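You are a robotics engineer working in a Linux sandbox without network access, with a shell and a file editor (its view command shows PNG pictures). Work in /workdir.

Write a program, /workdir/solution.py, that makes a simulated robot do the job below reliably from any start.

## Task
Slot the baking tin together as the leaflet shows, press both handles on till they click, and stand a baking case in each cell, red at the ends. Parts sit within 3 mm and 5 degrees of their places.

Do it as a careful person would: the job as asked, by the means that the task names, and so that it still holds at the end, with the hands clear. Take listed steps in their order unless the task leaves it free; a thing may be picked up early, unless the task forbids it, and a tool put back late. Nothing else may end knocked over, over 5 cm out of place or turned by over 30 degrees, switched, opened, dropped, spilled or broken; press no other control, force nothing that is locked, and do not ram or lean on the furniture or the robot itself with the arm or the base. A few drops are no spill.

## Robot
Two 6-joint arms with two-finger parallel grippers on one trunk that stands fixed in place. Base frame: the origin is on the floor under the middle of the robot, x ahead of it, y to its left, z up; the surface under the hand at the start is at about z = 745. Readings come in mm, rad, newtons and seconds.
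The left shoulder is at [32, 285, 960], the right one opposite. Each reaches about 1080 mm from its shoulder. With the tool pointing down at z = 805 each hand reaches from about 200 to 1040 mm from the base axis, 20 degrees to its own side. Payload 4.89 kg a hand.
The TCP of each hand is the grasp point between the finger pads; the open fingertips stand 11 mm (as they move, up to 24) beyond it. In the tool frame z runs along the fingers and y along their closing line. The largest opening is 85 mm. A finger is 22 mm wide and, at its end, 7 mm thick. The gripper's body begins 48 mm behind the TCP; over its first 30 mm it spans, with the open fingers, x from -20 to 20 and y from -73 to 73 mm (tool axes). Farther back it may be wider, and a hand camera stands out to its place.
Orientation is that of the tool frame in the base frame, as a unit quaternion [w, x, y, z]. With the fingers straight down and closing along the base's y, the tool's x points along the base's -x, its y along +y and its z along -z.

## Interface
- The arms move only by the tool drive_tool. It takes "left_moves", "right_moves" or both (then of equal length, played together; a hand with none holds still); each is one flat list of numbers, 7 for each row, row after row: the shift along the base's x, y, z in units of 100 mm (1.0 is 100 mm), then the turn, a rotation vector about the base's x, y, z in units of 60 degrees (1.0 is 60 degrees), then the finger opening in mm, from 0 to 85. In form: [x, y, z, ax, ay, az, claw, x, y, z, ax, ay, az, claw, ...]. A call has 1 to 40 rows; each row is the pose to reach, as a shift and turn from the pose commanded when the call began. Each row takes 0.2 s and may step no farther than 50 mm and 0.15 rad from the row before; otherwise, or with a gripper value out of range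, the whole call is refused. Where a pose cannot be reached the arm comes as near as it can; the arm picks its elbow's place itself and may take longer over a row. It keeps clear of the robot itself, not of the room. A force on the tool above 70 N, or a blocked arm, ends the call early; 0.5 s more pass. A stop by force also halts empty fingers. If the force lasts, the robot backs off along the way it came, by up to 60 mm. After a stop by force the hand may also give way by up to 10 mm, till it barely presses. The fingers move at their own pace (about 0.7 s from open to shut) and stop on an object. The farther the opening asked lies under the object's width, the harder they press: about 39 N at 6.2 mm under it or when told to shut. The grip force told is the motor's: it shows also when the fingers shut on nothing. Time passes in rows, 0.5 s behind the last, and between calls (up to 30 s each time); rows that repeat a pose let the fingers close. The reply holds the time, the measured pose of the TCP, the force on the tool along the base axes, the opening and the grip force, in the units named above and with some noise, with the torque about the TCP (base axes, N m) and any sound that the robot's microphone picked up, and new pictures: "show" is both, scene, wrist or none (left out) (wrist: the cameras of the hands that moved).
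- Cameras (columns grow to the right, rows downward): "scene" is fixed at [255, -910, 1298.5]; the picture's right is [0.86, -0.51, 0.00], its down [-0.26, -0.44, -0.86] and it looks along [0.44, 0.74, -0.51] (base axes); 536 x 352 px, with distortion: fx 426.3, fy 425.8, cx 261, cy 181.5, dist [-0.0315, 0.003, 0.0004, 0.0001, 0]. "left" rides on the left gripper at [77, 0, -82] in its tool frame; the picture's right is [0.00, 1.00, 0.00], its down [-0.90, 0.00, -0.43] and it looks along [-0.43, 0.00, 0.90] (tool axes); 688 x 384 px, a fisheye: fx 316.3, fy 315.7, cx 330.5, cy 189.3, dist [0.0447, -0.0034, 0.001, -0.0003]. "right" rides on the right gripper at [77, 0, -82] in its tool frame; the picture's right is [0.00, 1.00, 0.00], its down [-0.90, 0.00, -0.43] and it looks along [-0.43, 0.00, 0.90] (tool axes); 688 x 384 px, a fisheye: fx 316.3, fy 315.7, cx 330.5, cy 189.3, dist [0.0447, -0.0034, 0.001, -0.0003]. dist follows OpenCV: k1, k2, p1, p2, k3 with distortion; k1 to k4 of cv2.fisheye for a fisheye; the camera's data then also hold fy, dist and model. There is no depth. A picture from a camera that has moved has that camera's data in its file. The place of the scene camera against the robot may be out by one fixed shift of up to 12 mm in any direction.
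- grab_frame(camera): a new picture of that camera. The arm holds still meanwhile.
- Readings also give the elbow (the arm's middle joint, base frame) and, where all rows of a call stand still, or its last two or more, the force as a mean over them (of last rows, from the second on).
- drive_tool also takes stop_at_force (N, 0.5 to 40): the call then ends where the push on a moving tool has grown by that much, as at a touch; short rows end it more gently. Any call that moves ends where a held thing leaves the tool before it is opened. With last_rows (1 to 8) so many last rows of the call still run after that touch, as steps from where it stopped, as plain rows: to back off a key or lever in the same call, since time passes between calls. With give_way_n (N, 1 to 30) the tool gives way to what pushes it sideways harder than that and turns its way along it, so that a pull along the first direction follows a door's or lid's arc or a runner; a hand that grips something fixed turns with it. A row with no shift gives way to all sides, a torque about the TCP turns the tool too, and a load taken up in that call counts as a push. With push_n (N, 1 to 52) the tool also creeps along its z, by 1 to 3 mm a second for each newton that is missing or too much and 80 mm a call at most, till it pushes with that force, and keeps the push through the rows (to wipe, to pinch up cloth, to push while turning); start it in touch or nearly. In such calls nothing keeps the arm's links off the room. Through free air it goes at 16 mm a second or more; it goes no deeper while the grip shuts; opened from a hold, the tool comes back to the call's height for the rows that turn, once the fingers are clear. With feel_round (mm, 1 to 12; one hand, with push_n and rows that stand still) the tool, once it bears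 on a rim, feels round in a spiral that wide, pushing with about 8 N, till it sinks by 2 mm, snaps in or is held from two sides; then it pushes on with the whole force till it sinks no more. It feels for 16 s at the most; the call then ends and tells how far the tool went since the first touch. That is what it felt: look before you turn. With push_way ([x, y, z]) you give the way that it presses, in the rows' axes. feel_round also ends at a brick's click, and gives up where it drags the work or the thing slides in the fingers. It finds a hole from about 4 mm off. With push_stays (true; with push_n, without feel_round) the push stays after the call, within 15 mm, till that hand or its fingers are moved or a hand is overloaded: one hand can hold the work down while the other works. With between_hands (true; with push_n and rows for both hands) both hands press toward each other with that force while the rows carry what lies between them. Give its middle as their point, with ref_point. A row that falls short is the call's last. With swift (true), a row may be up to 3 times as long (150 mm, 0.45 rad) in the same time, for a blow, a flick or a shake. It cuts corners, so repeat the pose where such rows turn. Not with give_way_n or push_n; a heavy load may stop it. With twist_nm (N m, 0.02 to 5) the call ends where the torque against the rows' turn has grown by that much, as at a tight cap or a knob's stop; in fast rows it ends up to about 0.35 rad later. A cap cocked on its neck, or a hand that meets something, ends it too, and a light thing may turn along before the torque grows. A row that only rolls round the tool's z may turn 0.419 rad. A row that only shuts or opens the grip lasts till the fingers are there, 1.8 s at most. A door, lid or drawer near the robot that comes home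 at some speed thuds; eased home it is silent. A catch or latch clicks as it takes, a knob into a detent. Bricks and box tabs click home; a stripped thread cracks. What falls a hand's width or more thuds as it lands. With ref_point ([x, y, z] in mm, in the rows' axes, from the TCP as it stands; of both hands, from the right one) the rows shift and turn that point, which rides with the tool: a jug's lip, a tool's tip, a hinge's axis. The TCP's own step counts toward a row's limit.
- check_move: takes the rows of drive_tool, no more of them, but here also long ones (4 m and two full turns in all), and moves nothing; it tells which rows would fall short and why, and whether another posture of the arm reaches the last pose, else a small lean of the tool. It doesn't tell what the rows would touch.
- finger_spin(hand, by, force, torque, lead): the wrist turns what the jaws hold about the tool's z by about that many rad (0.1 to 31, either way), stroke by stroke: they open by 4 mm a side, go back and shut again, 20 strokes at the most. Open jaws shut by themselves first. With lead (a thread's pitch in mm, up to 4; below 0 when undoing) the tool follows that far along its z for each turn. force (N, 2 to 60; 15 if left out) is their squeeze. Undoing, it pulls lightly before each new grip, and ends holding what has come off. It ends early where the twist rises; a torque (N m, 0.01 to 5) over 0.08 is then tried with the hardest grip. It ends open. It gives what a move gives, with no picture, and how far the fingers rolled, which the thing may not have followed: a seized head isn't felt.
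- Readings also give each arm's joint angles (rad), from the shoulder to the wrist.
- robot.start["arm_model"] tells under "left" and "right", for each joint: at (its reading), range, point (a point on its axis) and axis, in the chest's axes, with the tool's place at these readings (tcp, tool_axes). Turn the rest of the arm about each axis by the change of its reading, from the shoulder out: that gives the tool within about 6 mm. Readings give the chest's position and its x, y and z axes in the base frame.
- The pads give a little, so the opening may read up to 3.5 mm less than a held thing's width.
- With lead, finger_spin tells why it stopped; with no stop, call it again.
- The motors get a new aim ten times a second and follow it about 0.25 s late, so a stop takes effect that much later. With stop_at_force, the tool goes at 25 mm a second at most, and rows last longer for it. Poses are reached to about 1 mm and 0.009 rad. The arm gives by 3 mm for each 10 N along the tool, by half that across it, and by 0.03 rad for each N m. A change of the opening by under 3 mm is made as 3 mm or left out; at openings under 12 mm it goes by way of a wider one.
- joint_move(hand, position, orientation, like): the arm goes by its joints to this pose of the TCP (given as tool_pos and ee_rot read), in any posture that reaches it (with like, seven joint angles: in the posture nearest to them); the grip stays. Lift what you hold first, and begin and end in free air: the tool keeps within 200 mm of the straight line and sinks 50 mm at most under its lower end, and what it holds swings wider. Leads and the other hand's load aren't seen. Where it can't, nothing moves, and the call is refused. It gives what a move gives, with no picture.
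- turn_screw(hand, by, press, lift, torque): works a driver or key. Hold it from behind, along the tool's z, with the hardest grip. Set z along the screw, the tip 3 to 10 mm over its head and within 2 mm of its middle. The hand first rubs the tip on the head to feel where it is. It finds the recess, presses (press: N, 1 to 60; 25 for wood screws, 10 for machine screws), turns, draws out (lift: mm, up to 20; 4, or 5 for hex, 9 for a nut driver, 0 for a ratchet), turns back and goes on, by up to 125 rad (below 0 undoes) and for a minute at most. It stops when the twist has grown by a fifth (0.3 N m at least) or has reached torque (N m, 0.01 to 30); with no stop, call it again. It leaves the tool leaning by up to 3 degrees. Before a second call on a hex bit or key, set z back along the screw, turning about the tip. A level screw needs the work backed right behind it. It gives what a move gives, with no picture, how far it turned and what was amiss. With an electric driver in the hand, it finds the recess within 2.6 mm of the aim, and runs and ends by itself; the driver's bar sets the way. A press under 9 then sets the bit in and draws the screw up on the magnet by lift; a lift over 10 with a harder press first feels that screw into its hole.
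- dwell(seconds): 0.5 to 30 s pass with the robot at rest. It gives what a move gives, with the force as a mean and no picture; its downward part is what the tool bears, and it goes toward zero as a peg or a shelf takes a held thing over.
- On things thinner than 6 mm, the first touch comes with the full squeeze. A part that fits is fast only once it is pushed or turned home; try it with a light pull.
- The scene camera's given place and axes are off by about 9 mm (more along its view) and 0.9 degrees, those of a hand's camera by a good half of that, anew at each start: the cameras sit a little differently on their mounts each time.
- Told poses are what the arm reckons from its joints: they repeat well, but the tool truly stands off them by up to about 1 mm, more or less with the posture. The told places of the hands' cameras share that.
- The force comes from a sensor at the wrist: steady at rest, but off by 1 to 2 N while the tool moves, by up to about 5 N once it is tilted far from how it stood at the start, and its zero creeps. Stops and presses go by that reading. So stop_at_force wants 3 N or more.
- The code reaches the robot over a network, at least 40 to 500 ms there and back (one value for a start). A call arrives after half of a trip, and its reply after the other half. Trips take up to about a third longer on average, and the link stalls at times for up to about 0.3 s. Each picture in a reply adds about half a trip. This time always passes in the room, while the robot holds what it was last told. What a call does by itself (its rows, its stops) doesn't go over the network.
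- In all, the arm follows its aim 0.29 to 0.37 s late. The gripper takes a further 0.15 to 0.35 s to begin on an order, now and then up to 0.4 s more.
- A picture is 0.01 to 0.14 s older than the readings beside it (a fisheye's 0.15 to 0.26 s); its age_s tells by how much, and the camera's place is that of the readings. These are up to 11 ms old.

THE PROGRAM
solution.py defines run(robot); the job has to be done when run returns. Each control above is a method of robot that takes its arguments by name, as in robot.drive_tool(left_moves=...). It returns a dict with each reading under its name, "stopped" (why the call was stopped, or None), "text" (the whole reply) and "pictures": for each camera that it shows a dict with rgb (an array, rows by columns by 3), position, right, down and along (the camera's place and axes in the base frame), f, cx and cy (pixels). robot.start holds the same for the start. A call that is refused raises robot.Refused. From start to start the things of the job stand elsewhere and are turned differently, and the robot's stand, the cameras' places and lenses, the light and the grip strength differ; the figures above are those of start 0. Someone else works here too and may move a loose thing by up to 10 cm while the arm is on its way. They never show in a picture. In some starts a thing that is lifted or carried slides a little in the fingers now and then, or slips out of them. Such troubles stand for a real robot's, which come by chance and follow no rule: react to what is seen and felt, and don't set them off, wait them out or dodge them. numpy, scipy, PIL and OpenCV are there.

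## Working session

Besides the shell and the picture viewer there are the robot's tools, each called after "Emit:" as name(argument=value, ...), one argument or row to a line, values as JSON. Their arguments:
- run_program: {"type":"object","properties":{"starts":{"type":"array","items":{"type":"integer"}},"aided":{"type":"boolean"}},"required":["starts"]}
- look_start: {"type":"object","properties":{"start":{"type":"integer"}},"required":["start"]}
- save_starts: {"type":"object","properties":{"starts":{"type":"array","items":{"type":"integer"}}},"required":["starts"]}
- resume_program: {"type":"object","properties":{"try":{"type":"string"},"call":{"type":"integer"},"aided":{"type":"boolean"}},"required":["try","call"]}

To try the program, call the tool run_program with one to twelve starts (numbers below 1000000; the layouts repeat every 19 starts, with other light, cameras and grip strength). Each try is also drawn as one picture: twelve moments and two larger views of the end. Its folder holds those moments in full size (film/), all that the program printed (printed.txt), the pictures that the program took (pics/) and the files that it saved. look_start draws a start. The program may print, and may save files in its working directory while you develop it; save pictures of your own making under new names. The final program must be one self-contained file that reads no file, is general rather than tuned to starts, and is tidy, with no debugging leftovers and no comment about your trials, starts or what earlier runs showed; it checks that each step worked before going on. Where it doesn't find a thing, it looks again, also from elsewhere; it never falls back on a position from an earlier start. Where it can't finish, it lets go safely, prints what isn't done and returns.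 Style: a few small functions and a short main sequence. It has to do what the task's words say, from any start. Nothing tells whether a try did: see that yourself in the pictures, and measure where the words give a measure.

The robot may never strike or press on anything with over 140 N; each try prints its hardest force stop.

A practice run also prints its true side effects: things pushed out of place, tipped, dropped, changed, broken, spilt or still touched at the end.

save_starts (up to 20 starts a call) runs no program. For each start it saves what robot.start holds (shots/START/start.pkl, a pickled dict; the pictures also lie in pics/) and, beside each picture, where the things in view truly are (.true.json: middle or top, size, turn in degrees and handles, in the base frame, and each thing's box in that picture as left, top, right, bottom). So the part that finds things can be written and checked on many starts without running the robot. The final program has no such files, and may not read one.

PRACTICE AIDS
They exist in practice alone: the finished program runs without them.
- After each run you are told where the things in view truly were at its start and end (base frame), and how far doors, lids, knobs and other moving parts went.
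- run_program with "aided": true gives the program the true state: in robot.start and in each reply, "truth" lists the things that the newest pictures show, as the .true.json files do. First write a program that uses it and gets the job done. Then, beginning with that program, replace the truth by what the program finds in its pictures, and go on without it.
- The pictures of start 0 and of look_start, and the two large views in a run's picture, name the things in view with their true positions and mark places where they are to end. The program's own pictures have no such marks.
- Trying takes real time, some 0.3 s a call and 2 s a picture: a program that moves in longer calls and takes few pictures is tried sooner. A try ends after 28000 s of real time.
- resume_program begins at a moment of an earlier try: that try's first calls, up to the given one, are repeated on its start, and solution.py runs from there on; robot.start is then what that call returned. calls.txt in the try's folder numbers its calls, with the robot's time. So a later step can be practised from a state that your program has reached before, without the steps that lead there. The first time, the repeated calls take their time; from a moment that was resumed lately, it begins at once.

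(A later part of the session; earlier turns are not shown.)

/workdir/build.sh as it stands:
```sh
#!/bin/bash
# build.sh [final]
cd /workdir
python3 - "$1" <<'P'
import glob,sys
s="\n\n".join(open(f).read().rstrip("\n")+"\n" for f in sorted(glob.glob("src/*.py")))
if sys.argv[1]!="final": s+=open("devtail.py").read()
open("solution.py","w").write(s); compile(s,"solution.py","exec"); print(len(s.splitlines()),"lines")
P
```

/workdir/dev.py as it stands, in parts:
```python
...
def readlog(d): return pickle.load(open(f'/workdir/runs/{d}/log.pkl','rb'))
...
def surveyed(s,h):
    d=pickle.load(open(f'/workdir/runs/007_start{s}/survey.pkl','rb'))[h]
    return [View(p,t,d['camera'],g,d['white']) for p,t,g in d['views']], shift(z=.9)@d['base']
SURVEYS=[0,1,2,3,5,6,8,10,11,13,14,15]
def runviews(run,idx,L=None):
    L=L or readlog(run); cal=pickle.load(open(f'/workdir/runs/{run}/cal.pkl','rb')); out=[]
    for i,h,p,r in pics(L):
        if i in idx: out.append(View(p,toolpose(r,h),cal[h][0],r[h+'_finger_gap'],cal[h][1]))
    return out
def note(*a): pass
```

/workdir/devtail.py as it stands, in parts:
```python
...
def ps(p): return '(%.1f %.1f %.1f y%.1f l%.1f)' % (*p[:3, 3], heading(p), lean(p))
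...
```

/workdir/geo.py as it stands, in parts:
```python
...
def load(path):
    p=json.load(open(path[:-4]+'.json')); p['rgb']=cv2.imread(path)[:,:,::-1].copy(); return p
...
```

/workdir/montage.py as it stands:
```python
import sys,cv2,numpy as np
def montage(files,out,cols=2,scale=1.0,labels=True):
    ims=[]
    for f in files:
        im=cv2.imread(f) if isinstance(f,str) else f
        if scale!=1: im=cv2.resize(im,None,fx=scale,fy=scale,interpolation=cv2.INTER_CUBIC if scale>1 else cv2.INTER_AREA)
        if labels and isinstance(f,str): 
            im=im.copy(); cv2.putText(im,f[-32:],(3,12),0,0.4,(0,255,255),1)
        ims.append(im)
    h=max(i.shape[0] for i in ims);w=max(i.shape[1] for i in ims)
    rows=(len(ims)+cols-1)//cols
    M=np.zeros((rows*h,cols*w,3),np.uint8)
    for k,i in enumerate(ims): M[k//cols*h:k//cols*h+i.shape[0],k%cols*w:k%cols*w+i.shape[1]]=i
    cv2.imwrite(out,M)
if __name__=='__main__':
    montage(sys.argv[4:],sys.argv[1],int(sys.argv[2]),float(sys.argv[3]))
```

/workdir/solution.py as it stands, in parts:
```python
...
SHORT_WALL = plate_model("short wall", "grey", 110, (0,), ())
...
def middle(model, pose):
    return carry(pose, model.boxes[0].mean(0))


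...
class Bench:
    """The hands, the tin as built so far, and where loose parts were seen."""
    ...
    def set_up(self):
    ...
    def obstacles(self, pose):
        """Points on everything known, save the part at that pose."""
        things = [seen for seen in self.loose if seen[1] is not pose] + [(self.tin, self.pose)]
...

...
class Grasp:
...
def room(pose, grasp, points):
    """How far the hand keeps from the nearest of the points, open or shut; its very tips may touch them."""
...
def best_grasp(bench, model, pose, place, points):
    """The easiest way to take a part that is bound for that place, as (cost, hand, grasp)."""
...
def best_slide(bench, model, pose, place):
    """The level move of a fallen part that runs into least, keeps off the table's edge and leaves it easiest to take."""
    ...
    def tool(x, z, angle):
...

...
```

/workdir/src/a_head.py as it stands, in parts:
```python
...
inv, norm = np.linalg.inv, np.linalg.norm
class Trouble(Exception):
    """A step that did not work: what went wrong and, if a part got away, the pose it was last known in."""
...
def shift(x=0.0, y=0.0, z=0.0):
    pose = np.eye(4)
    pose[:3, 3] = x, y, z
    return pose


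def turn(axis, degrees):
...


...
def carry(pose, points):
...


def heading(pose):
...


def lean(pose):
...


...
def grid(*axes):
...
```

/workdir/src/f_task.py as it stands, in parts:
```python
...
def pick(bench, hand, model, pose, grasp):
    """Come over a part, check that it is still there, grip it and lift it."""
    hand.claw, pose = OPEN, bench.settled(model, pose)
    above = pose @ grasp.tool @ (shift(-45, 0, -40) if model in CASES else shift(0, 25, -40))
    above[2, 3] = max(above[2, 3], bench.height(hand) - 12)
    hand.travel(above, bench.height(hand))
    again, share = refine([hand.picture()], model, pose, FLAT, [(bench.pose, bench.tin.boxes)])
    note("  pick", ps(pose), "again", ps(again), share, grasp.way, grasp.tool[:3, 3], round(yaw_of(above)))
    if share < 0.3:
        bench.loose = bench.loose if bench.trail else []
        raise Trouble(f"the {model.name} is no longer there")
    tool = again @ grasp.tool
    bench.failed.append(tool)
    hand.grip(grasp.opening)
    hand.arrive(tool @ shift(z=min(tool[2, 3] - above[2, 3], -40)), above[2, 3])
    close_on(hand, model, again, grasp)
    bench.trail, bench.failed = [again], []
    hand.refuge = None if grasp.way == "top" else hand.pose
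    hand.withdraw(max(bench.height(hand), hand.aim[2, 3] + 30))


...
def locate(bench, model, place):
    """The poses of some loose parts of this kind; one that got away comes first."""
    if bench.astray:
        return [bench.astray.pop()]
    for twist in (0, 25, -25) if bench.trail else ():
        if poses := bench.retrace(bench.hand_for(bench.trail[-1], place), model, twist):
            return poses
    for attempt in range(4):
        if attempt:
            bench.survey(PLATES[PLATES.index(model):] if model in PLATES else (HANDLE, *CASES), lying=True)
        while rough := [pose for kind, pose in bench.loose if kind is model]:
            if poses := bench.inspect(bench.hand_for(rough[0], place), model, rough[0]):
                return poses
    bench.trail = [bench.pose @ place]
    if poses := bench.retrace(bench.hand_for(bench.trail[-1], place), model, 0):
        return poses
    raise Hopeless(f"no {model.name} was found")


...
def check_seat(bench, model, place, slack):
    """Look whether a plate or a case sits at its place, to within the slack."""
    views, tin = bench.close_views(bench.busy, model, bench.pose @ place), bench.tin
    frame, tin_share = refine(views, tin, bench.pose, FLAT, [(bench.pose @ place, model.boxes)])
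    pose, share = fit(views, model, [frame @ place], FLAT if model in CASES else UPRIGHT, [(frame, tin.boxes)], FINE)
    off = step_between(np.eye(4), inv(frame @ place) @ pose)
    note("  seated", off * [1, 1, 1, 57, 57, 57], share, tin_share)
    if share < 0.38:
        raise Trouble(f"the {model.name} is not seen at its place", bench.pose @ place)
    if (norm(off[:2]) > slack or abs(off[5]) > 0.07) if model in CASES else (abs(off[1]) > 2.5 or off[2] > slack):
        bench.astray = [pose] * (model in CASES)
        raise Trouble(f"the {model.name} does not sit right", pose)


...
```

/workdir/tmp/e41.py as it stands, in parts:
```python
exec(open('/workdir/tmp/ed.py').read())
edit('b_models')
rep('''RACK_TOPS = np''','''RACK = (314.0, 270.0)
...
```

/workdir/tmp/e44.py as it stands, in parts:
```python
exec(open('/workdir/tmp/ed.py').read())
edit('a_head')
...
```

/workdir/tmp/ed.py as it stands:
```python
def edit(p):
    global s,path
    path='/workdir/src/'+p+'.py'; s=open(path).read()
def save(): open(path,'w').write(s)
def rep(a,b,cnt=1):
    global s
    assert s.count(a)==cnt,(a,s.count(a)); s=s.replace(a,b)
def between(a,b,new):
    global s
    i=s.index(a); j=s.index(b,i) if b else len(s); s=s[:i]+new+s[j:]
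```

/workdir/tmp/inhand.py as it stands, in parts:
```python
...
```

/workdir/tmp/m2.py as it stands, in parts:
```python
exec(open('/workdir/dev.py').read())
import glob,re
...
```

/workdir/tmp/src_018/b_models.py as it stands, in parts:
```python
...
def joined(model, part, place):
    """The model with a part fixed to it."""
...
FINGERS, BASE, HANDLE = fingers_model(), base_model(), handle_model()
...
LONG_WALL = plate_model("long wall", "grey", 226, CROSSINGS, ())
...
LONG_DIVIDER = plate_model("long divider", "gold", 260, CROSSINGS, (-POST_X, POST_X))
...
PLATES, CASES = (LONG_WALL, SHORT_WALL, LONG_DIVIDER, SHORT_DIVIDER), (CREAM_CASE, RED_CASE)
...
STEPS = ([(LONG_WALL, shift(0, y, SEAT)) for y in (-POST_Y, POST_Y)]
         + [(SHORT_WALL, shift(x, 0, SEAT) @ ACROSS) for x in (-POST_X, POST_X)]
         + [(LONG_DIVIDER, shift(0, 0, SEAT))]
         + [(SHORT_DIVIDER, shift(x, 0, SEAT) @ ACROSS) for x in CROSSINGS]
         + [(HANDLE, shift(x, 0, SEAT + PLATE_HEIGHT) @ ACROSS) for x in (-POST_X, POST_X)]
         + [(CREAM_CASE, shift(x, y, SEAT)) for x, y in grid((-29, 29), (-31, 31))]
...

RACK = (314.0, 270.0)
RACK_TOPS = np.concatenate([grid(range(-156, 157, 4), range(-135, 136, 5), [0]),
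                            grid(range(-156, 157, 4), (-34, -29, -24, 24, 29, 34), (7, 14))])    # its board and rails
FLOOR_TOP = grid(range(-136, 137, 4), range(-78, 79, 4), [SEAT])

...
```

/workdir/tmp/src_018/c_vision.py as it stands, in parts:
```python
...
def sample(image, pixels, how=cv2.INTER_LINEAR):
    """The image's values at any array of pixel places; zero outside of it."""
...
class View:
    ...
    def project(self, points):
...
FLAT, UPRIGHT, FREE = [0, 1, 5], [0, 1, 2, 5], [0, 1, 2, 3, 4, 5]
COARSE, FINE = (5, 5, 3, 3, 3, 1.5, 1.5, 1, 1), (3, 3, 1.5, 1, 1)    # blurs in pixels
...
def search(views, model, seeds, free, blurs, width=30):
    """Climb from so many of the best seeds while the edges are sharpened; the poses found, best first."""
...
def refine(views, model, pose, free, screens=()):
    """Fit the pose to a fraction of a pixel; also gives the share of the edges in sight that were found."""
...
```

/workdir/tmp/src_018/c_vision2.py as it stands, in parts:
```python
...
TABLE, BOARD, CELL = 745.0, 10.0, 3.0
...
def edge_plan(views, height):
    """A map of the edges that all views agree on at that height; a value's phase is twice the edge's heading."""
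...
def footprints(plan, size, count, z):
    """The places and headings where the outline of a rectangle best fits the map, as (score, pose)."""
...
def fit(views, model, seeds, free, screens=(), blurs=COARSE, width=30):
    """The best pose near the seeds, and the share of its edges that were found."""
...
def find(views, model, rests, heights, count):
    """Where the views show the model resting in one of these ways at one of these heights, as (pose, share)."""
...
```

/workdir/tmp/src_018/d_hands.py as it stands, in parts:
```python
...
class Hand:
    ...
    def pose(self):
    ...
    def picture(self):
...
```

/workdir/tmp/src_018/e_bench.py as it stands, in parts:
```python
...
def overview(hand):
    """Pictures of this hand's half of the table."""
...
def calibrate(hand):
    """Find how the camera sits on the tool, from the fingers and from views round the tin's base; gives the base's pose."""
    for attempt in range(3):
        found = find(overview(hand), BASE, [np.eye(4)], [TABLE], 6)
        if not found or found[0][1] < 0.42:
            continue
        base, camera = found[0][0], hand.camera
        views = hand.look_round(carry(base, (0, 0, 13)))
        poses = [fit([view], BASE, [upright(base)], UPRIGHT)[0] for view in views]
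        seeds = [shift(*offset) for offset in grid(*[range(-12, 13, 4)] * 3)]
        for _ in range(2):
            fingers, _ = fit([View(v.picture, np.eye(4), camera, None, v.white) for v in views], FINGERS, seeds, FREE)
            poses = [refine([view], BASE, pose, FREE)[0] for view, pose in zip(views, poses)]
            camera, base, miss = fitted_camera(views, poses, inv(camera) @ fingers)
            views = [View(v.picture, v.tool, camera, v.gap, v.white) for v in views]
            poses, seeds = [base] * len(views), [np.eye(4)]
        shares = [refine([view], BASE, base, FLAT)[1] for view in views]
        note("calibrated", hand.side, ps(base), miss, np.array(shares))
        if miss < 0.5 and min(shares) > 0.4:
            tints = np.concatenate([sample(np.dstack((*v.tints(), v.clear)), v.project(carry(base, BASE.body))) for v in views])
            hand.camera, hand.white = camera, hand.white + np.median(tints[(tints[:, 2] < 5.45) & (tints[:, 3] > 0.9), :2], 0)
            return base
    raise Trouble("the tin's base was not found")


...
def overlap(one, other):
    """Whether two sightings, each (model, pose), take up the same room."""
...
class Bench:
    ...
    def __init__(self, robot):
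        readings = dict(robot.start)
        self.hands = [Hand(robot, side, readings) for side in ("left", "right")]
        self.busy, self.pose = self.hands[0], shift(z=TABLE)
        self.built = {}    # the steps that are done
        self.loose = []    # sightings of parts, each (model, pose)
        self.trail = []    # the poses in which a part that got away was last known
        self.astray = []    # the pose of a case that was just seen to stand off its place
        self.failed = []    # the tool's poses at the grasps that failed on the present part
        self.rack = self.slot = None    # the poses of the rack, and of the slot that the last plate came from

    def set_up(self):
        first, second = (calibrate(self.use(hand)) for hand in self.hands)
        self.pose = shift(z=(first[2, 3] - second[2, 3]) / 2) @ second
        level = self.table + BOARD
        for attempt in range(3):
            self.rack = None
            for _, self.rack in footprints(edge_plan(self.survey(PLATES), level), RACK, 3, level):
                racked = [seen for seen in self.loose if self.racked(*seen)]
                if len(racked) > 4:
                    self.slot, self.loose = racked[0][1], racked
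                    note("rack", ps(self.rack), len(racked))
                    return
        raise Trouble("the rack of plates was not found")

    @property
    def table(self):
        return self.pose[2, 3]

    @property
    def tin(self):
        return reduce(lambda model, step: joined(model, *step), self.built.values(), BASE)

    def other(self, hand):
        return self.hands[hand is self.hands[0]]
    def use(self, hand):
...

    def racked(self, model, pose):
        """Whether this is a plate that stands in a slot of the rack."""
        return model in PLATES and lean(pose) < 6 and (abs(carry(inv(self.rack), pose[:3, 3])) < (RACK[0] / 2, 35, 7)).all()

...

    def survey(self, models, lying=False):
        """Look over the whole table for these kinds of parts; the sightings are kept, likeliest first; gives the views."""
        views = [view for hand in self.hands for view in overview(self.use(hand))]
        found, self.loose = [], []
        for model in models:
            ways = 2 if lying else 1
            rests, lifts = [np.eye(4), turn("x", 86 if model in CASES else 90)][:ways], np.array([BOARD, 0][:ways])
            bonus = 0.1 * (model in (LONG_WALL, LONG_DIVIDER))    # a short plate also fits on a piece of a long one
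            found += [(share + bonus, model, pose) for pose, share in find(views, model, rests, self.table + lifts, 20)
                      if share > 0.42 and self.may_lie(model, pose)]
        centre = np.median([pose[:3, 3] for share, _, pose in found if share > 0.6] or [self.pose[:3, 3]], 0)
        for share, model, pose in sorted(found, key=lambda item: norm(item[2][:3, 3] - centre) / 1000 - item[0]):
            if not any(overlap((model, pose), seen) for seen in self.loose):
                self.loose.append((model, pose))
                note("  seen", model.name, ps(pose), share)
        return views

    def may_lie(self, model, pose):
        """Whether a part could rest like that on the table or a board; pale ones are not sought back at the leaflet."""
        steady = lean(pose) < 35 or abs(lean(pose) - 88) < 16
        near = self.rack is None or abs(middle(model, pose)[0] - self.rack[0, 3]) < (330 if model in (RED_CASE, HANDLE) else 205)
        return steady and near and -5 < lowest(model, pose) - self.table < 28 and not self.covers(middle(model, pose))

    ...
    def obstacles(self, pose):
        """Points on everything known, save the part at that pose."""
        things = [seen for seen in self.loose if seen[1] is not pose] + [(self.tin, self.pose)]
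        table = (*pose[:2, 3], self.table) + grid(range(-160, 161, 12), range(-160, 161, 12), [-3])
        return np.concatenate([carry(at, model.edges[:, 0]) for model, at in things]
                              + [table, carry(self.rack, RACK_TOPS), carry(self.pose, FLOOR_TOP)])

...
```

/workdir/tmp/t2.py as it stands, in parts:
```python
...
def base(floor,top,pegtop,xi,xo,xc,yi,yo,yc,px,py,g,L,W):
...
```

```bash
cd /workdir; cat > tmp/b1.py <<'P'
exec(open('/workdir/dev.py').read())
ims=[]
for s in (0,8,13):
    views=[v for h in ('left','right') for v in surveyed(s,h)[0]]
    P=np.stack(np.meshgrid(np.arange(930,240,-1.5),np.arange(720,-720,-1.5),indexing='ij'),-1)
    pts=np.dstack([P,np.full(P.shape[:2],755.)])
    tot=0;w=0
    for v in views:
        at=v.project(pts); d=norm(pts-v.pose[:3,3],axis=2); c=sample(v.clear,at)/d**8
        tot=tot+sample(v.picture['rgb'].astype(np.float32),at)*c[...,None]; w=w+c
    im=(255*(tot/(w[...,None]+1e-40)/255)**.7).astype(np.uint8)[:,:,::-1].copy()
    for x in range(300,930,100): cv2.putText(im,str(x),(0,int((930-x)/1.5)),0,.4,(0,255,0))
    for y in range(-700,720,100): cv2.putText(im,str(y),(int((720-y)/1.5),12),0,.4,(0,255,0))
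    ims.append(im)
cv2.imwrite('tmp/b1.png',np.concatenate(ims))
P
python3 tmp/b1.py
```

```text
(no output)
```

View /workdir/tmp/b1.png

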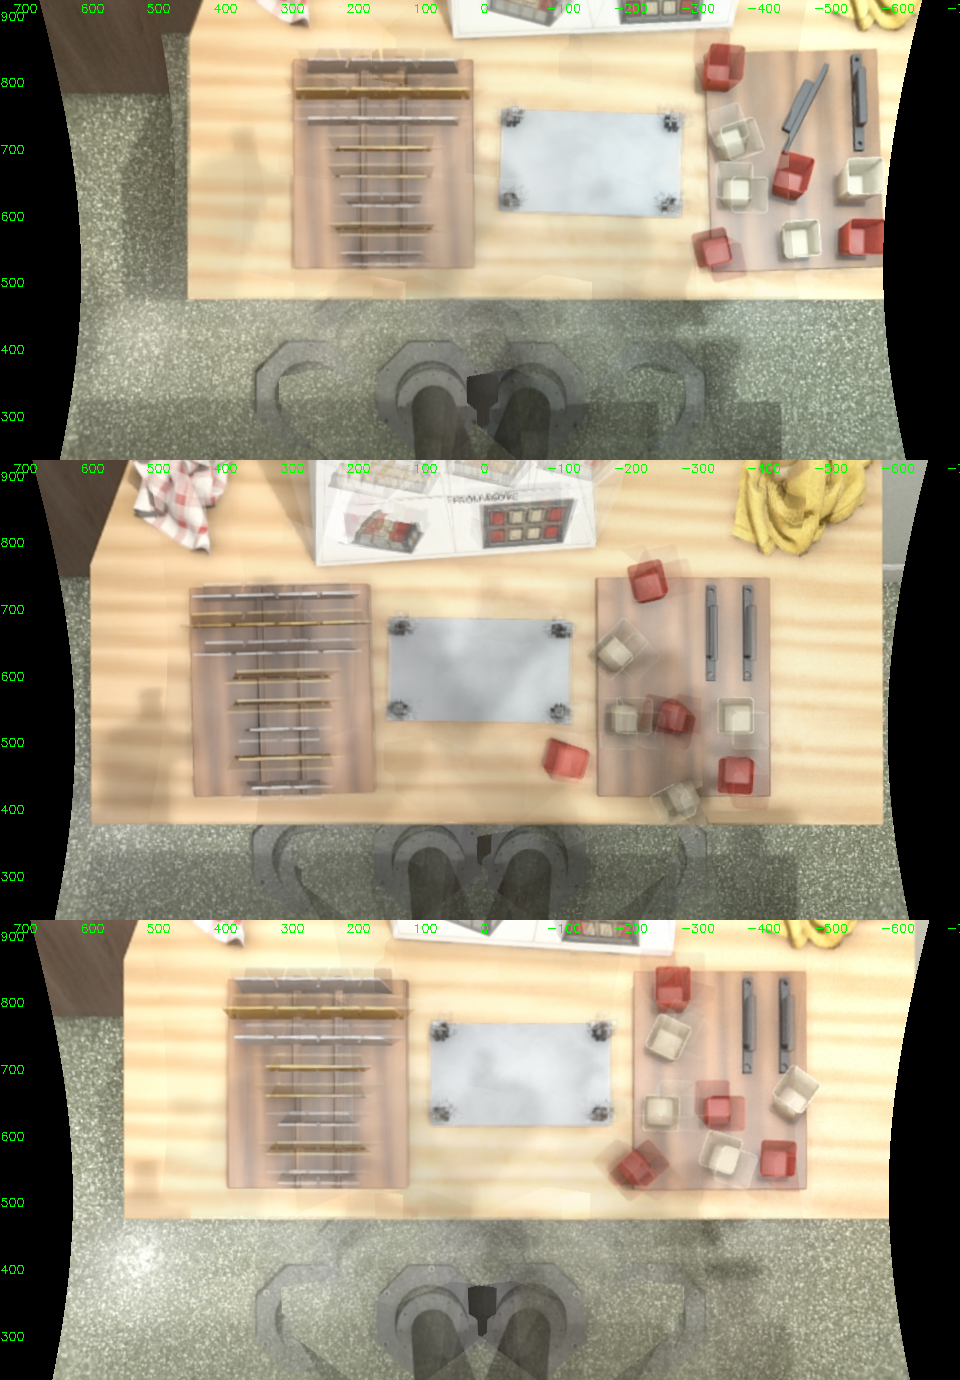

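```bash
cd /workdir; cat > tmp/b2.py <<'P'
exec(open('/workdir/dev.py').read())
for s in SURVEYS:
    views=[v for h in ('left','right') for v in surveyed(s,h)[0]]; base=surveyed(s,'right')[1]
    plan=edge_plan(views,755)
    out=[]
    for size in ((328,260),):
        f=footprints(plan,size,4,755)
        out.append([(round(float(sc),2),(p[:2,3]-base[:2,3]).round(),round(heading(p))) for sc,p in f])
    print(s,*out,flush=True)
P
python3 tmp/b2.py
```

```text
0 [(0.34, array([   3., -305.]), 1), (0.27, array([  6., 307.]), 0), (0.26, array([63., -8.]), -88), (0.25, array([-75., 442.]), -90)]
1 [(0.33, array([ -23., -307.]), 0), (0.26, array([  1., 326.]), 87), (0.25, array([-98.,   2.]), 89), (0.24, array([46., -7.]), 89)]
2 [(0.38, array([  41., -301.]), 1), (0.31, array([ -1., 284.]), -90), (0.25, array([-10., 473.]), 0), (0.23, array([-10., -43.]), 1)]
3 [(0.33, array([  57., -301.]), 0), (0.28, array([-15.,  -4.]), -90), (0.28, array([  18., -466.]), 0), (0.26, array([ 78., 335.]), -90)]
5 [(0.35, array([  38., -299.]), 0), (0.29, array([ 26., 301.]), 0), (0.26, array([-1., 40.]), 0), (0.21, array([-34., 433.]), -90)]
6 [(0.42, array([  10., -316.]), 3), (0.3, array([-23., 329.]), -90), (0.25, array([-29., -58.]), 1), (0.22, array([ -29., -469.]), 0)]
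8 [(0.37, array([ -24., -307.]), 0), (0.29, array([-60., 326.]), -89), (0.28, array([ 54., -10.]), -90), (0.26, array([-99., -10.]), -90)]
10 [(0.37, array([   3., -332.]), 0), (0.31, array([-75., 241.]), -90), (0.27, array([-39., 433.]), 0), (0.24, array([ 66., -38.]), -89)]
11 [(0.3, array([-13., 293.]), 0), (0.3, array([  20., -307.]), 0), (0.25, array([-16., 461.]), 0), (0.24, array([-22., -52.]), 4)]
13 [(0.37, array([ -10., -300.]), 0), (0.29, array([ -7., 300.]), 0), (0.29, array([53., -6.]), 89), (0.22, array([-52., 465.]), 0)]
14 [(0.35, array([   4., -296.]), 0), (0.29, array([  7., 304.]), 0), (0.29, array([22., 46.]), 0), (0.25, array([-74., 439.]), -90)]
15 [(0.38, array([ -22., -345.]), 0), (0.29, array([-19., 255.]), 0), (0.26, array([ 50., -42.]), -89), (0.23, array([-100.,  387.]), -90)]
```

```bash
cd /workdir; python3 tmp/inhand.py 018_start20 018_start23 2>&1 | tail -3; cat > tmp/b3.py <<'P'
exec(open('/workdir/dev.py').read())
from functools import reduce
import re
for run in sys.argv[1:]:
    L=readlog(run); lines=open(f'runs/{run}/notes.txt').read().splitlines()
    cal=pickle.load(open(f'runs/{run}/cal.pkl','rb')); step=-1; built=[]
    for l in lines:
        m=re.match(r'\s*\d+ (long wall|short wall|long divider|short divider) \[(.*)\]',l)
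        if m:
            xyz=np.array(m.group(2).split(),float)
            step=[i for i,(mo,p) in enumerate(STEPS) if mo.name==m.group(1) and norm(p[:3,3]-xyz)<1][0]
        if re.match(r'\s*\d+ handle \[',l): break
        m=re.match(r'\s*\d+   tin \((\S+) (\S+) (\S+) y(\S+)',l)
        if m: v=list(map(float,m.groups())); P=shift(*v[:3])@turn('z',v[3])
        if 'seated' in l:
            i=int(l.split()[0]); views=runviews(run,[i-2,i],L); model,place=STEPS[step]
            tin=reduce(lambda mo,st: joined(mo,*st),STEPS[:step],BASE)
            frame,ts=refine(views,tin,P,FLAT,[(P@place,model.boxes)])
            out=[]
            for free in (UPRIGHT,FREE):
                pose,share=fit(views,model,[frame@place],free,[(frame,tin.boxes)],FINE)
                e=model.boxes[0,1,0]
                tops=carry(inv(frame@place)@pose,[(-e,0,44),(e,0,44),(0,0,22)])-[(-e,0,44),(e,0,44),(0,0,22)]
                out.append('z %5.1f %5.1f y %5.1f l%4.1f s%.2f'%(tops[0,2],tops[1,2],tops[2,1],lean(pose),share))
            print(run,i,model.name.ljust(13),' | '.join(out),flush=True)
P
python3 tmp/b3.py 018_start20 018_start23
```

```text
018_start20 (562.98 -4.38 744.80 | yaw 179.72 lean 0.00)
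018_start23 (667.06 -9.22 744.65 | yaw 80.54 lean 0.00)
018_start20 118 long wall     z  -1.0  -1.0 y   0.1 l 0.0 s0.80 | z  -3.3   6.0 y  -0.3 l 2.4 s0.62
018_start20 172 long wall     z   0.1   0.1 y  -0.0 l 0.0 s0.80 | z  -0.7   0.4 y   0.0 l 0.3 s0.82
018_start20 216 short wall    z  -1.2  -1.2 y  -0.0 l 0.0 s0.81 | z  -1.3  -1.2 y  -0.1 l 0.3 s0.81
018_start20 258 short wall    z   0.5   0.5 y   0.3 l 0.0 s0.80 | z  -0.4   6.9 y  -0.3 l 3.8 s0.64
018_start20 295 long divider  z  -0.2  -0.2 y   0.6 l 0.0 s0.82 | z  -0.2  -0.2 y   0.5 l 0.2 s0.81
018_start20 332 short divider z   0.2   0.2 y   0.1 l 0.0 s0.86 | z   0.2   0.1 y   0.2 l 0.1 s0.87
018_start20 371 short divider z  -0.6  -0.6 y   0.3 l 0.0 s0.84 | z  -0.7  -0.6 y   0.2 l 0.2 s0.85
018_start20 412 short divider z  -0.1  -0.1 y   0.2 l 0.0 s0.82 | z  -0.1  -0.2 y   0.2 l 0.1 s0.82
018_start20 482 short divider z   0.2   0.2 y  -0.0 l 0.0 s0.84 | z   0.5  -0.1 y  -0.0 l 0.2 s0.84
018_start23 128 long wall     z   0.9   0.9 y  -0.1 l 0.0 s0.68 | z   0.9   0.9 y  -0.1 l 0.0 s0.68
018_start23 182 long wall     z  -0.4  -0.4 y   0.1 l 0.0 s0.69 | z  -0.6   0.7 y   0.3 l 0.4 s0.63
```

```bash
cd /workdir; python3 tmp/m4.py | head -30; python3 - <<'P'
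exec(open('/workdir/tmp/ed.py').read())
edit('c_vision')
save()
edit('c_vision2')
save()
P
grep -n "def fit(" -A6 src/*.py
```

```text
195 plates z pct [-2.43   -1.6238 -1.254  -0.37    0.715   1.3164  6.58  ] share [0.34   0.6246 0.687  0.8   ] tin [0.47   0.5788 0.657  0.75  ]
('010_start14', 214, 'long divider', [-0.47, 0.43, -1.84, 0.0, 0.0, -0.01, 0.73, 0.69], '0.0')
('010_start5', 191, 'short wall', [2.61, -3.21, 3.61, 0.0, 0.0, -4.56, 0.34, 0.73], '12.39')
('017_start14', 89, 'long wall', [-0.05, -0.05, -2.43, 0.0, 0.0, 0.17, 0.63, 0.6], '0.02')
('018_start20', 412, 'short divider', [0.81, -1.36, 6.58, 0.0, 0.0, -0.0, 0.54, 0.8], '1.08')
('018_start29', 245, 'short divider', [-0.12, -0.16, -1.61, 0.0, 0.0, 0.12, 0.84, 0.76], '-0.24')
232 cases [0.9096426  1.73879535 2.20034198 2.88596359 4.28654873] share [0.45   0.4831 0.51   0.65  ]
('010_start1', 464, 'cream baking case', [-1.88, -0.4, 0.0, 0.0, 0.0, 0.36, 0.51, 0.58], '-1.78')
('010_start1', 709, 'cream baking case', [-2.37, -0.67, 0.0, 0.0, 0.0, -0.55, 0.49, 0.5], '0.11')
('010_start1', 823, 'red baking case', [-1.14, -1.96, 0.0, 0.0, 0.0, 0.33, 0.7, 0.51], '0.21')
('010_start1', 867, 'red baking case', [-0.5, 2.16, 0.0, 0.0, 0.0, -0.29, 0.63, 0.55], '-3.39')
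('010_start4', 643, 'red baking case', [2.09, 0.09, 0.0, 0.0, 0.0, 0.14, 0.68, 0.66], '-3.87')
('010_start4', 668, 'red baking case', [-3.88, -0.56, 0.0, 0.0, 0.0, 0.7, 0.7, 0.66], '-1.21')
('010_start4', 718, 'cream baking case', [-0.74, -2.67, 0.0, 0.0, 0.0, -0.26, 0.71, 0.66], '-0.09')
('010_start4', 753, 'cream baking case', [3.77, 2.04, 0.0, 0.0, 0.0, 0.51, 0.64, 0.63], '0.37')
('010_start4', 800, 'cream baking case', [0.21, -2.21, 0.0, 0.0, 0.0, -0.26, 0.66, 0.64], '0.04')
('010_start4', 829, 'cream baking case', [-0.13, 2.01, 0.0, 0.0, 0.0, -0.74, 0.69, 0.66], '0.25')
('010_start4', 854, 'cream baking case', [1.78, -1.27, 0.0, 0.0, 0.0, 0.1, 0.61, 0.66], '-2.13')
('010_start5', 608, 'red baking case', [2.42, -0.2, 0.0, 0.0, 0.0, -0.04, 0.67, 0.62], '-2.21')
('010_start5', 765, 'cream baking case', [-0.94, -2.08, 0.0, 0.0, 0.0, -0.55, 0.62, 0.62], '-3.4')
('010_start5', 877, 'cream baking case', [-0.9, 2.56, 0.0, 0.0, 0.0, -0.84, 0.69, 0.66], '-0.2')
('010_start5', 914, 'red baking case', [-1.51, -2.52, 0.0, 0.0, 0.0, -1.81, 0.69, 0.65], '0.21')
('017_start14', 516, 'cream baking case', [-0.43, -2.06, 0.0, 0.0, 0.0, 0.6, 0.66, 0.64], '-0.09')
('017_start9', 506, 'cream baking case', [-1.65, 0.97, 0.0, 0.0, 0.0, 0.26, 0.49, 0.58], '-0.19')
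('018_start29', 324, 'cream baking case', [1.99, -0.35, 0.0, 0.0, 0.0, 0.11, 0.52, 0.75], '-0.09')
('018_start29', 487, 'cream baking case', [2.01, -1.44, 0.0, 0.0, 0.0, -0.18, 0.55, 0.61], '-2.3')
src/c_vision2.py:41:def fit(views, model, seeds, free, screens=(), blurs=COARSE, width=30):
src/c_vision2.py-42-    """The best pose near the seeds, and the share of its edges that were found."""
src/c_vision2.py-43-    fits = [refine(views, model, pose, free, screens) for pose in search(views, model, seeds, free, blurs, width)[:3]]
src/c_vision2.py-44-    poses, shares = map(np.array, zip(*fits))
src/c_vision2.py-45-    return fits[np.argmax(shares + 2 * rate(views, model, poses, 1))]
src/c_vision2.py-46-
src/c_vision2.py-47-
```

```bash
cd /workdir; python3 - <<'P'
exec(open('/workdir/tmp/ed.py').read())
edit('c_vision2')
rep('''    fits = [refine(views, model, pose, free, screens) for pose in search(views, model, seeds, free, blurs, width)[:3]]
''','''    starts = [seeds[0], *search(views, model, seeds, free, blurs, width)[:3]]
    fits = [refine(views, model, pose, free, screens) for pose in starts]
''')
save()
edit('b_models')
rep('''RACK = (314.0, 270.0)
''','''RACK, TRAY = (314.0, 270.0), (328.0, 260.0)    # the boards of the plates, and of the cases and handles
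''')
rep('''FLOOR_TOP = ''','''TRAY_TOP = grid(range(-164, 165, 4), range(-130, 131, 5), [0])
FLOOR_TOP = ''')
save()
edit('e_bench')
rep('''        self.rack = self.slot = None    # the poses of the rack, and of the slot that the last plate came from
''','''        self.rack = self.slot = None    # the poses of the rack, and of the slot that the last plate came from
        self.boards = []    # points on the rack and on the tray
''')
between('''        level = self.table + BOARD
''','''    @property
    def table(self):''','''        for attempt in range(3):
            if self.find_boards(self.survey()):
                return
        raise Trouble("the rack of plates was not found")

    def find_boards(self, views):
        """Find the rack with its plates and, beyond the tin, the tray with its cases; tells whether the rack is seen."""
        self.rack, level = None, self.table + BOARD
        plates, plan = self.sightings(views, PLATES, lying=False), edge_plan(views, level)
        for _, self.rack in footprints(plan, RACK, 3, level):
            racked = [seen for seen in plates if self.racked(*seen)]
            if len(racked) > 4:
                trays = [pose for _, pose in footprints(plan, TRAY, 4, level) if self.beyond(pose)]
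                self.boards = [carry(self.rack, RACK_TOPS)] + [carry(tray, TRAY_TOP) for tray in trays[:1]]
                self.slot, self.loose = racked[0][1], racked + [seen for seen in self.sightings(views, CASES) if self.beyond(seen[1])]
                note("rack", ps(self.rack), len(racked), [ps(tray) for tray in trays], len(self.loose))
                return True
        return False

''')
rep('''    def racked(self, model, pose):''','''    def beyond(self, pose):
        """Whether that pose lies beyond the tin, as seen from the rack."""
        return (pose - self.pose)[:2, 3] @ (self.pose - self.rack)[:2, 3] > 100 * norm((self.pose - self.rack)[:2, 3])

    def racked(self, model, pose):''')
between('''    def survey(self, models, lying=False):''','''    def may_lie(''','''    def survey(self):
        """Pictures of the whole table."""
        return [view for hand in self.hands for view in overview(self.use(hand))]

    def sightings(self, views, models, lying=True):
        """Where the views show parts of these kinds, each as (model, pose), likeliest first."""
        found, kept, ways = [], [], 2 if lying else 1
        for model in models:
            rests, lifts = [np.eye(4), turn("x", 86 if model in CASES else 90)][:ways], np.array([BOARD, 0][:ways])
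            bonus = 0.1 * (model in (LONG_WALL, LONG_DIVIDER))    # a short plate also fits on a piece of a long one
            found += [(share + bonus, model, pose) for pose, share in find(views, model, rests, self.table + lifts, 20)
                      if share > 0.42 and self.may_lie(model, pose)]
        centre = np.median([pose[:3, 3] for share, _, pose in found if share > 0.6] or [self.pose[:3, 3]], 0)
        for share, model, pose in sorted(found, key=lambda item: norm(item[2][:3, 3] - centre) / 1000 - item[0]):
            if not any(overlap((model, pose), seen) for seen in kept):
                kept.append((model, pose))
                note("  seen", model.name, ps(pose), share)
        return kept

''')
rep('''        return np.concatenate([carry(at, model.edges[:, 0]) for model, at in things]
                              + [table, carry(self.rack, RACK_TOPS), carry(self.pose, FLOOR_TOP)])''','''        return np.concatenate([carry(at, model.edges[:, 0]) for model, at in things]
                              + [table, carry(self.pose, FLOOR_TOP), *self.boards])''')
save()
edit('f_task')
rep('''            bench.survey(PLATES[PLATES.index(model):] if model in PLATES else (HANDLE, *CASES), lying=True)
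''','''            kinds = PLATES[PLATES.index(model):] if model in PLATES else (HANDLE,)
            bench.loose = bench.sightings(bench.survey(), kinds + CASES)
''')
rep('''    if share < 0.38:
''','''    if share < (0.38 if model in CASES else 0.45):
''')
save()
P
cat tmp/ed.py; sed -n 60,125p src/e_bench.py
```

```text
def edit(p):
    global s,path
    path='/workdir/src/'+p+'.py'; s=open(path).read()
def save(): open(path,'w').write(s)
def rep(a,b,cnt=1):
    global s
    assert s.count(a)==cnt,(a,s.count(a)); s=s.replace(a,b)
def between(a,b,new):
    global s
    i=s.index(a); j=s.index(b,i) if b else len(s); s=s[:i]+new+s[j:]
class Bench:
    """The hands, the tin as built so far, and where loose parts were seen."""

    def __init__(self, robot):
        readings = dict(robot.start)
        self.hands = [Hand(robot, side, readings) for side in ("left", "right")]
        self.busy, self.pose = self.hands[0], shift(z=TABLE)
        self.built = {}    # the steps that are done
        self.loose = []    # sightings of parts, each (model, pose)
        self.trail = []    # the poses in which a part that got away was last known
        self.astray = []    # the pose of a case that was just seen to stand off its place
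        self.failed = []    # the tool's poses at the grasps that failed on the present part
        self.rack = self.slot = None    # the poses of the rack, and of the slot that the last plate came from
        self.boards = []    # points on the rack and on the tray

    def set_up(self):
        first, second = (calibrate(self.use(hand)) for hand in self.hands)
        self.pose = shift(z=(first[2, 3] - second[2, 3]) / 2) @ second
        for attempt in range(3):
            if self.find_boards(self.survey()):
                return
        raise Trouble("the rack of plates was not found")

    def find_boards(self, views):
        """Find the rack with its plates and, beyond the tin, the tray with its cases; tells whether the rack is seen."""
        self.rack, level = None, self.table + BOARD
        plates, plan = self.sightings(views, PLATES, lying=False), edge_plan(views, level)
        for _, self.rack in footprints(plan, RACK, 3, level):
            racked = [seen for seen in plates if self.racked(*seen)]
            if len(racked) > 4:
                trays = [pose for _, pose in footprints(plan, TRAY, 4, level) if self.beyond(pose)]
                self.boards = [carry(self.rack, RACK_TOPS)] + [carry(tray, TRAY_TOP) for tray in trays[:1]]
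                self.slot, self.loose = racked[0][1], racked + [seen for seen in self.sightings(views, CASES) if self.beyond(seen[1])]
                note("rack", ps(self.rack), len(racked), [ps(tray) for tray in trays], len(self.loose))
                return True
        return False

    @property
    def table(self):
        return self.pose[2, 3]

    @property
    def tin(self):
        return reduce(lambda model, step: joined(model, *step), self.built.values(), BASE)

    def other(self, hand):
        return self.hands[hand is self.hands[0]]

    def use(self, hand):
        self.other(hand).park()
        self.busy = hand
        return hand

    def hand_for(self, part, place):
        """The hand on the part's side, unless the other reaches the part and its place much more easily."""
        points = part[:3, 3], (self.pose @ place)[:3, 3]
        return self.use(min(self.hands, key=lambda hand: norm(points[0] - hand.shoulder) + 4 * max(map(hand.strain, points))))

    def covers(self, point):
        return (abs(carry(inv(self.pose), point)[:2]) < (136, 78)).all()

    def beyond(self, pose):
        """Whether that pose lies beyond the tin, as seen from the rack."""
        return (pose - self.pose)[:2, 3] @ (self.pose - self.rack)[:2, 3] > 100 * norm((self.pose - self.rack)[:2, 3])

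    def racked(self, model, pose):
```

```bash
cd /workdir; python3 - <<'P'
exec(open('/workdir/tmp/ed.py').read())
edit('e_bench')
between('''            racked = [seen for seen in plates if self.racked(*seen)]''','''                note("rack"''','''            self.loose = [seen for seen in plates if self.racked(*seen)]
            if len(self.loose) > 4:
                trays = [pose for _, pose in footprints(plan, TRAY, 4, level) if self.beyond(pose)]
                self.boards = [carry(self.rack, RACK_TOPS)] + [carry(tray, TRAY_TOP) for tray in trays[:1]]
                self.slot = self.loose[0][1]
                self.loose += [seen for seen in self.sightings(views, CASES) if self.beyond(seen[1])]
''')
rep('''len(racked), [ps(tray)''','''[ps(tray)''')
between('''        """Whether that pose lies beyond''','''    def racked(''','''        """Whether that pose lies well beyond the tin's middle, as seen from the rack."""
        return norm((pose - self.rack)[:2, 3]) > norm((self.pose - self.rack)[:2, 3]) + 100

''')
save()
edit('f_task')
rep('''            kinds = PLATES[PLATES.index(model):] if model in PLATES else (HANDLE,)
            bench.loose = bench.sightings(bench.survey(), kinds + CASES)
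''','''            kinds = PLATES[PLATES.index(model):] if model in PLATES else (HANDLE, *CASES)
            bench.loose = bench.sightings(bench.survey(), kinds) + [seen for seen in bench.loose if seen[0] not in kinds]
''')
rep('''        bench.loose = bench.loose if bench.trail else []
''','''        bench.loose = [seen for seen in bench.loose if bench.trail or seen[0] is not model]
''')
save()
P
./build.sh; grep -n "TROUBLE\|fallen\|trail\|cost\|dragged\|pick" runs/018_start23/notes.txt | sed -n 1,60p
```

```text
1435 lines
14: 80   cost 4.5 left 13.24
15: 82   pick (693.6 294.8 754.7 y-89.9 l0.0) again (693.6 294.7 754.7 y-90.0 l0.0) 0.82 top [-0.    0.   47.95] -90
18: 88 TROUBLE FORCED drop [700.6 214.9 880.9]
20: 96   trail (705.6 277.6 732.1 y-91.4 l0.0) 0.32
21: 96   trail (688.7 211.1 836.0 y-66.2 l0.2) 0.09
22: 96   fallen (703.1 235.7 768.0 y-91.0 l90.6) [681.13 236.13 767.79] 0.81 0.95 28.52
23: 96   fallen (771.2 294.7 798.3 y90.3 l160.3) [778.67 294.92 777.59] 0.75 0.89 111.67
24: 96   fallen (837.0 163.6 748.9 y89.3 l63.7) [856.74 163.44 758.71] 0.47 0.96 164.59
25: 96   fallen (655.4 248.3 803.0 y89.0 l142.3) [668.82 246.79 785.6 ] 0.22 0.86 44.75
26: 96   cost 39.96 left 4.62
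27: 98   pick (703.1 235.7 768.0 y-91.0 l90.6) again (703.1 235.7 768.0 y-91.0 l90.6) 0.92 side [35.26 20.07 21.8 ] 89
40:134   cost 4.5 left 12.62
41:136   pick (771.7 294.6 754.7 y90.1 l0.0) again (771.6 294.6 754.7 y90.0 l0.0) 0.78 top [-0.    0.   47.95] -90
43:142 TROUBLE FORCED drop [638.7  37.4 880.3]
45:150   trail (792.3 305.6 756.7 y89.2 l8.4) 0.16
46:150   trail (649.9 28.9 839.1 y-126.5 l0.4) 0.07
47:150   fallen (656.1 69.4 751.1 y-153.0 l90.3) [646.14  89.05 750.95] 0.82 0.99 51.98
48:150   fallen (801.1 39.6 808.3 y-97.8 l147.7) [811.46  34.07 789.67] 0.4 0.75 172.46
49:150   fallen (815.6 61.6 796.2 y91.6 l151.0) [826.27  61.01 776.99] 0.25 0.97 188.7
50:150   fallen (710.9 -22.1 812.3 y80.7 l162.7) [717.47 -22.7  791.28] 0.14 0.99 98.91
51:150   cost 41.11 left 8.82
52:152   pick (656.1 69.4 751.1 y-153.0 l90.3) again (655.9 69.5 751.1 y-153.0 l90.3) 0.9 side [102.    20.36  21.87] 27
65:188   cost 4.5 left 12.59
66:190   pick (576.5 295.0 754.7 y90.0 l0.0) again (576.8 295.2 754.7 y90.0 l0.0) 0.7 top [-0.    0.   47.95] 90
68:196 TROUBLE FORCED drop [ 608.3 -120.4  880.7]
70:206   trail (587.0 289.8 768.4 y121.2 l22.9) 0.1
71:206   trail (609.0 -125.7 851.7 y-1.7 l0.2) 0.11
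72:206   fallen (620.9 -129.2 751.7 y7.2 l94.6) [ 623.66 -150.96  749.95] 0.81 0.98 33.95
73:206   fallen (815.7 -62.9 774.5 y89.9 l139.6) [829.94 -62.78 757.7 ] 0.48 0.99 228.69
74:206   fallen (631.8 -180.2 749.1 y-178.2 l105.6) [ 630.91 -159.06  743.22] 0.44 0.97 44.51
75:206   fallen (710.4 -60.4 807.7 y79.9 l161.5) [716.95 -62.71 786.85] 0.25 0.99 122.76
76:206   cost 41.7 right 4.11
77:208   pick (620.9 -129.2 751.7 y7.2 l94.6) again (621.0 -129.1 751.7 y6.9 l94.6) 0.9 side [27.59 20.05 21.61] 7
78:211 TROUBLE something is in the way of the fingers at the short wall [ 651.1 -148.9  777.4]
80:220   trail (618.8 -124.7 828.5 y-15.6 l30.5) 0.19
81:220   trail (620.8 -129.5 751.9 y7.1 l94.6) 0.81
82:220   cost 42.24 right 4.57
83:222   pick (620.8 -129.5 751.9 y7.1 l94.6) again (620.9 -129.3 751.9 y7.0 l94.6) 0.89 side [44.09 20.05 21.61] 7
85:227 TROUBLE the fingers missed the short wall [ 668.1 -146.8  775.8]
87:236   trail (622.0 -131.3 751.8 y5.8 l94.6) 0.81
88:236   cost 54.32 right 1.7
89:239   dragged [  3.01 -29.85] [ 627.5 -181.7  773.3] [0.5, 4.5, 6.4]
90:239 TROUBLE the short wall had to be slid clear [ 627.5 -181.7  773.3]
92:248   trail (625.6 -138.7 750.3 y-0.4 l94.6) 0.77
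93:248   cost 48.99 right 2.84
94:250   pick (625.6 -138.7 750.3 y-0.4 l94.6) again (625.8 -138.4 750.3 y-0.5 l94.6) 0.89 side [27.59 20.05 21.61] 0
95:254 TROUBLE something is in the way of the fingers at the short wall [ 653.5 -162.2  777.4]
97:263   trail (625.5 -138.9 750.9 y-0.6 l94.6) 0.76
98:263   trail (625.5 -138.9 750.9 y-0.6 l94.6) 0.76
99:263   cost 47.47 right 3.64
100:265   pick (625.5 -138.9 750.9 y-0.6 l94.6) again (625.5 -138.5 750.9 y-0.4 l94.6) 0.88 side [44.09 20.05 21.61] -1
101:268 TROUBLE something is in the way of the fingers at the short wall [ 669.  -162.2  777.6]
103:277   trail (625.5 -138.6 751.1 y-0.4 l94.6) 0.76
104:277   cost 74.7 right 3.37
105:280   dragged [ -0.22 -30.  ] [ 625.  -188.4  773.3] [-1.7, 4.9, 9.1]
106:280 TROUBLE the short wall had to be slid clear [ 625.  -188.4  773.3]
108:289   trail (624.5 -146.2 750.6 y0.8 l94.6) 0.79
109:289   cost 45.23 right 3.29
110:291   pick (624.5 -146.2 750.6 y0.8 l94.6) again (624.5 -146.2 750.6 y1.1 l94.6) 0.89 side [22.09 20.05 21.61] 1
111:295 TROUBLE something is in the way of the fingers at the short wall [ 646.3 -170.   777.7]
```

```bash
cd /workdir; cat tmp/mkresume.py; ls runs/018_start23; tail -2 runs/018_start23/solution.py 2>/dev/null; cat > tmp/b4.py <<'P'
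exec(open('/workdir/dev.py').read())
for f in 'd_hands','e_bench','f_task': exec(open(f'/workdir/src/{f}.py').read())
def note(*a): print(*a)
class Replay:
    class Refused(Exception): pass
    def __init__(s,L): s.L=L; s.i=0; s.start=L[0][2]
    def nxt(s,**kw): s.i+=1; return s.L[s.i][2]
    drive_tool=grab_frame=nxt
L=readlog('018_start23'); b=Bench(Replay(L)); t=time.time(); b.set_up(); print(time.time()-t)
b.built={i:STEPS[i] for i in range(2)}
pose=shift(620.9,-129.2,751.7)@turn('z',7.2)@turn('x',94.6)
print(middle(SHORT_WALL,pose))
for k in range(4):
    pts=b.obstacles(pose); c,h,g=best_grasp(b,SHORT_WALL,pose,STEPS[2][1],pts)
    print('cost',c,h.side,g.way,g.tool[:3,3],room(pose,g,pts))
    if room(pose,g,pts)>1: break
    m=best_slide(b,SHORT_WALL,pose,STEPS[2][1]); print('slide',m[:3,3]); pose=m@pose
P
python3 tmp/b4.py
```

```text
"""mkresume.py RUN:CALL:BUILT:STOP ... : appends a dev hook that restores the bench at those moments"""
exec(open('/workdir/dev.py').read())
import re
S={}
for a in sys.argv[1:]:
    run,call,built,stop=a.split(':'); call=int(call); L=readlog(run); cal=pickle.load(open(f'runs/{run}/cal.pkl','rb'))
    notes=[l for l in open(f'runs/{run}/notes.txt') if l[:4].strip().isdigit() and int(l[:4])<=call]
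    f=lambda l:[float(x) for x in re.findall(r'-?[\d.]+',l[l.index('('):l.index(')')])]
    tin=f([l for l in notes if '  tin (' in l or 'calibrated' in l][-1])
    seen=[f(l) for l in notes if 'seen' in l and ('wall' in l or 'divider' in l)][:8]
    rack=np.r_[np.mean([x['centre'][:2] for x in truth(int(run.split('start')[1])%19) if 'wall' in x['name'] or 'divider' in x['name']],0),np.median([(s[3]%180)-90 for s in seen])]
    drv=[i for i in range(call+1) if L[i][0]=='drive_tool'][-1]; h='left' if 'left_moves' in L[drv][1] else 'right'
    key=round(L[call][2]['left_tool_pos'][0]+L[call][2]['right_tool_pos'][0]+L[call][2]['left_tool_pos'][1])
    S[key]=dict(cal={k:(cal[k][0].tolist(),list(map(float,cal[k][1]))) for k in ('left','right')},tin=tin,rack=rack.tolist(),built=int(built),stop=int(stop),hand=h,slot=seen[0],
        pics={k:{q:list(map(float,L[0][2]['pictures'][k][q])) for q in ('position','right','down','along')} for k in ('left','right')})
    print(a,key,L[call][0],L[call][2][h+'_tool_pos'])
open('solution.py','a').write('''
_S = %r
def _run(robot):
    r = robot.start; k = r['left_tool_pos'][0] + r['right_tool_pos'][0] + r['left_tool_pos'][1]
    s = _S[min(_S, key=lambda q: abs(q - k))]
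    robot.start = dict(r, pictures=s['pics']); b = Bench(robot)
    for h in b.hands: h.camera, h.white = map(np.array, s['cal'][h.side]); h.claw = min(h.gap, 85)
    b.pose = shift(*s['tin'][:3]) @ turn('z', s['tin'][3]); b.rack = shift(*s['rack'][:2], b.table + BOARD) @ turn('z', s['rack'][2])
    b.slot = shift(*s['slot'][:3]) @ turn('z', s['slot'][3])
    b.built = {i: STEPS[i] for i in range(s['built'])}; b.busy = b.hands[s['hand'] == 'right']
    b.trail = [b.busy.pose @ shift(z=40) @ DOWN]
    for step in range(s['built'], s['stop']): install(b, step)
'''%S)
cal.pkl
calls.txt
film
film.png
log.pkl
notes.txt
pics
printed.txt
solution.py
    if step < len(STEPS): _install(bench, step)
SALT = 1; PLAIN = [(684, 145), (584, 195), (535, 286), (586, 295)]
calibrated left (667.23 -9.38 744.94 | yaw 80.44 lean 0.00) 0.13354365969368587 [0.74 0.73 0.7  0.76]
calibrated right (667.06 -9.22 744.36 | yaw 80.54 lean 0.00) 0.17314357936355407 [0.65 0.64 0.62 0.63]
  seen long divider (732.75 295.29 754.74 | yaw 90.01 lean 0.00) 0.9286323003596086
  seen long wall (693.96 295.46 753.51 | yaw -89.81 lean 0.00) 0.7944055872619796
  seen short divider (654.97 295.43 753.21 | yaw 90.22 lean 0.00) 0.8137752224160558
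  seen long wall (771.61 295.22 754.99 | yaw 90.08 lean 0.00) 0.8505740145081184
  seen short divider (615.78 294.48 754.73 | yaw -89.96 lean 0.00) 0.74432940658888
  seen short divider (537.62 294.19 754.94 | yaw 89.95 lean 0.00) 0.797177278341235
  seen short wall (576.73 294.20 755.18 | yaw 89.79 lean 0.00) 0.7407647440195266
  seen short wall (497.91 294.54 752.70 | yaw -89.71 lean 0.00) 0.7041611395042151
  seen red baking case (599.92 -300.56 753.21 | yaw 34.37 lean 0.00) 0.6394756064336516
  seen cream baking case (593.05 -221.01 754.89 | yaw -93.41 lean 1.70) 0.6061523036711912
  seen red baking case (761.24 -235.47 754.17 | yaw 89.94 lean 1.84) 0.712457868326131
  seen cream baking case (677.78 -235.49 756.76 | yaw 2.98 lean 0.00) 0.5728389096828935
  seen red baking case (507.07 -174.12 751.92 | yaw 160.10 lean 18.38) 0.6053763166172866
  seen red baking case (514.79 -391.94 754.50 | yaw 176.52 lean 2.20) 0.623696644553482
  seen cream baking case (592.81 -390.33 754.76 | yaw 89.81 lean 1.99) 0.5888004448780546
  seen cream baking case (493.88 -311.76 750.94 | yaw -159.52 lean 0.00) 0.5169551277033312
rack (633.00 294.00 754.65 | yaw 0.45 lean 0.00) ['(639.00 -309.00 754.65 | yaw 0.24 lean 0.00)', '(600.00 -477.00 754.65 | yaw 0.24 lean 0.00)'] 16
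82.35936903953552
[ 623.65 -150.96  749.94]
cost 112.38090069379123 right side [44.   18.66 20.43] -0.9001458445483923
slide [18.39 23.7   0.  ]
cost 43.178995297848765 right side [-22.    20.05  21.61] 3.664213647664056
```

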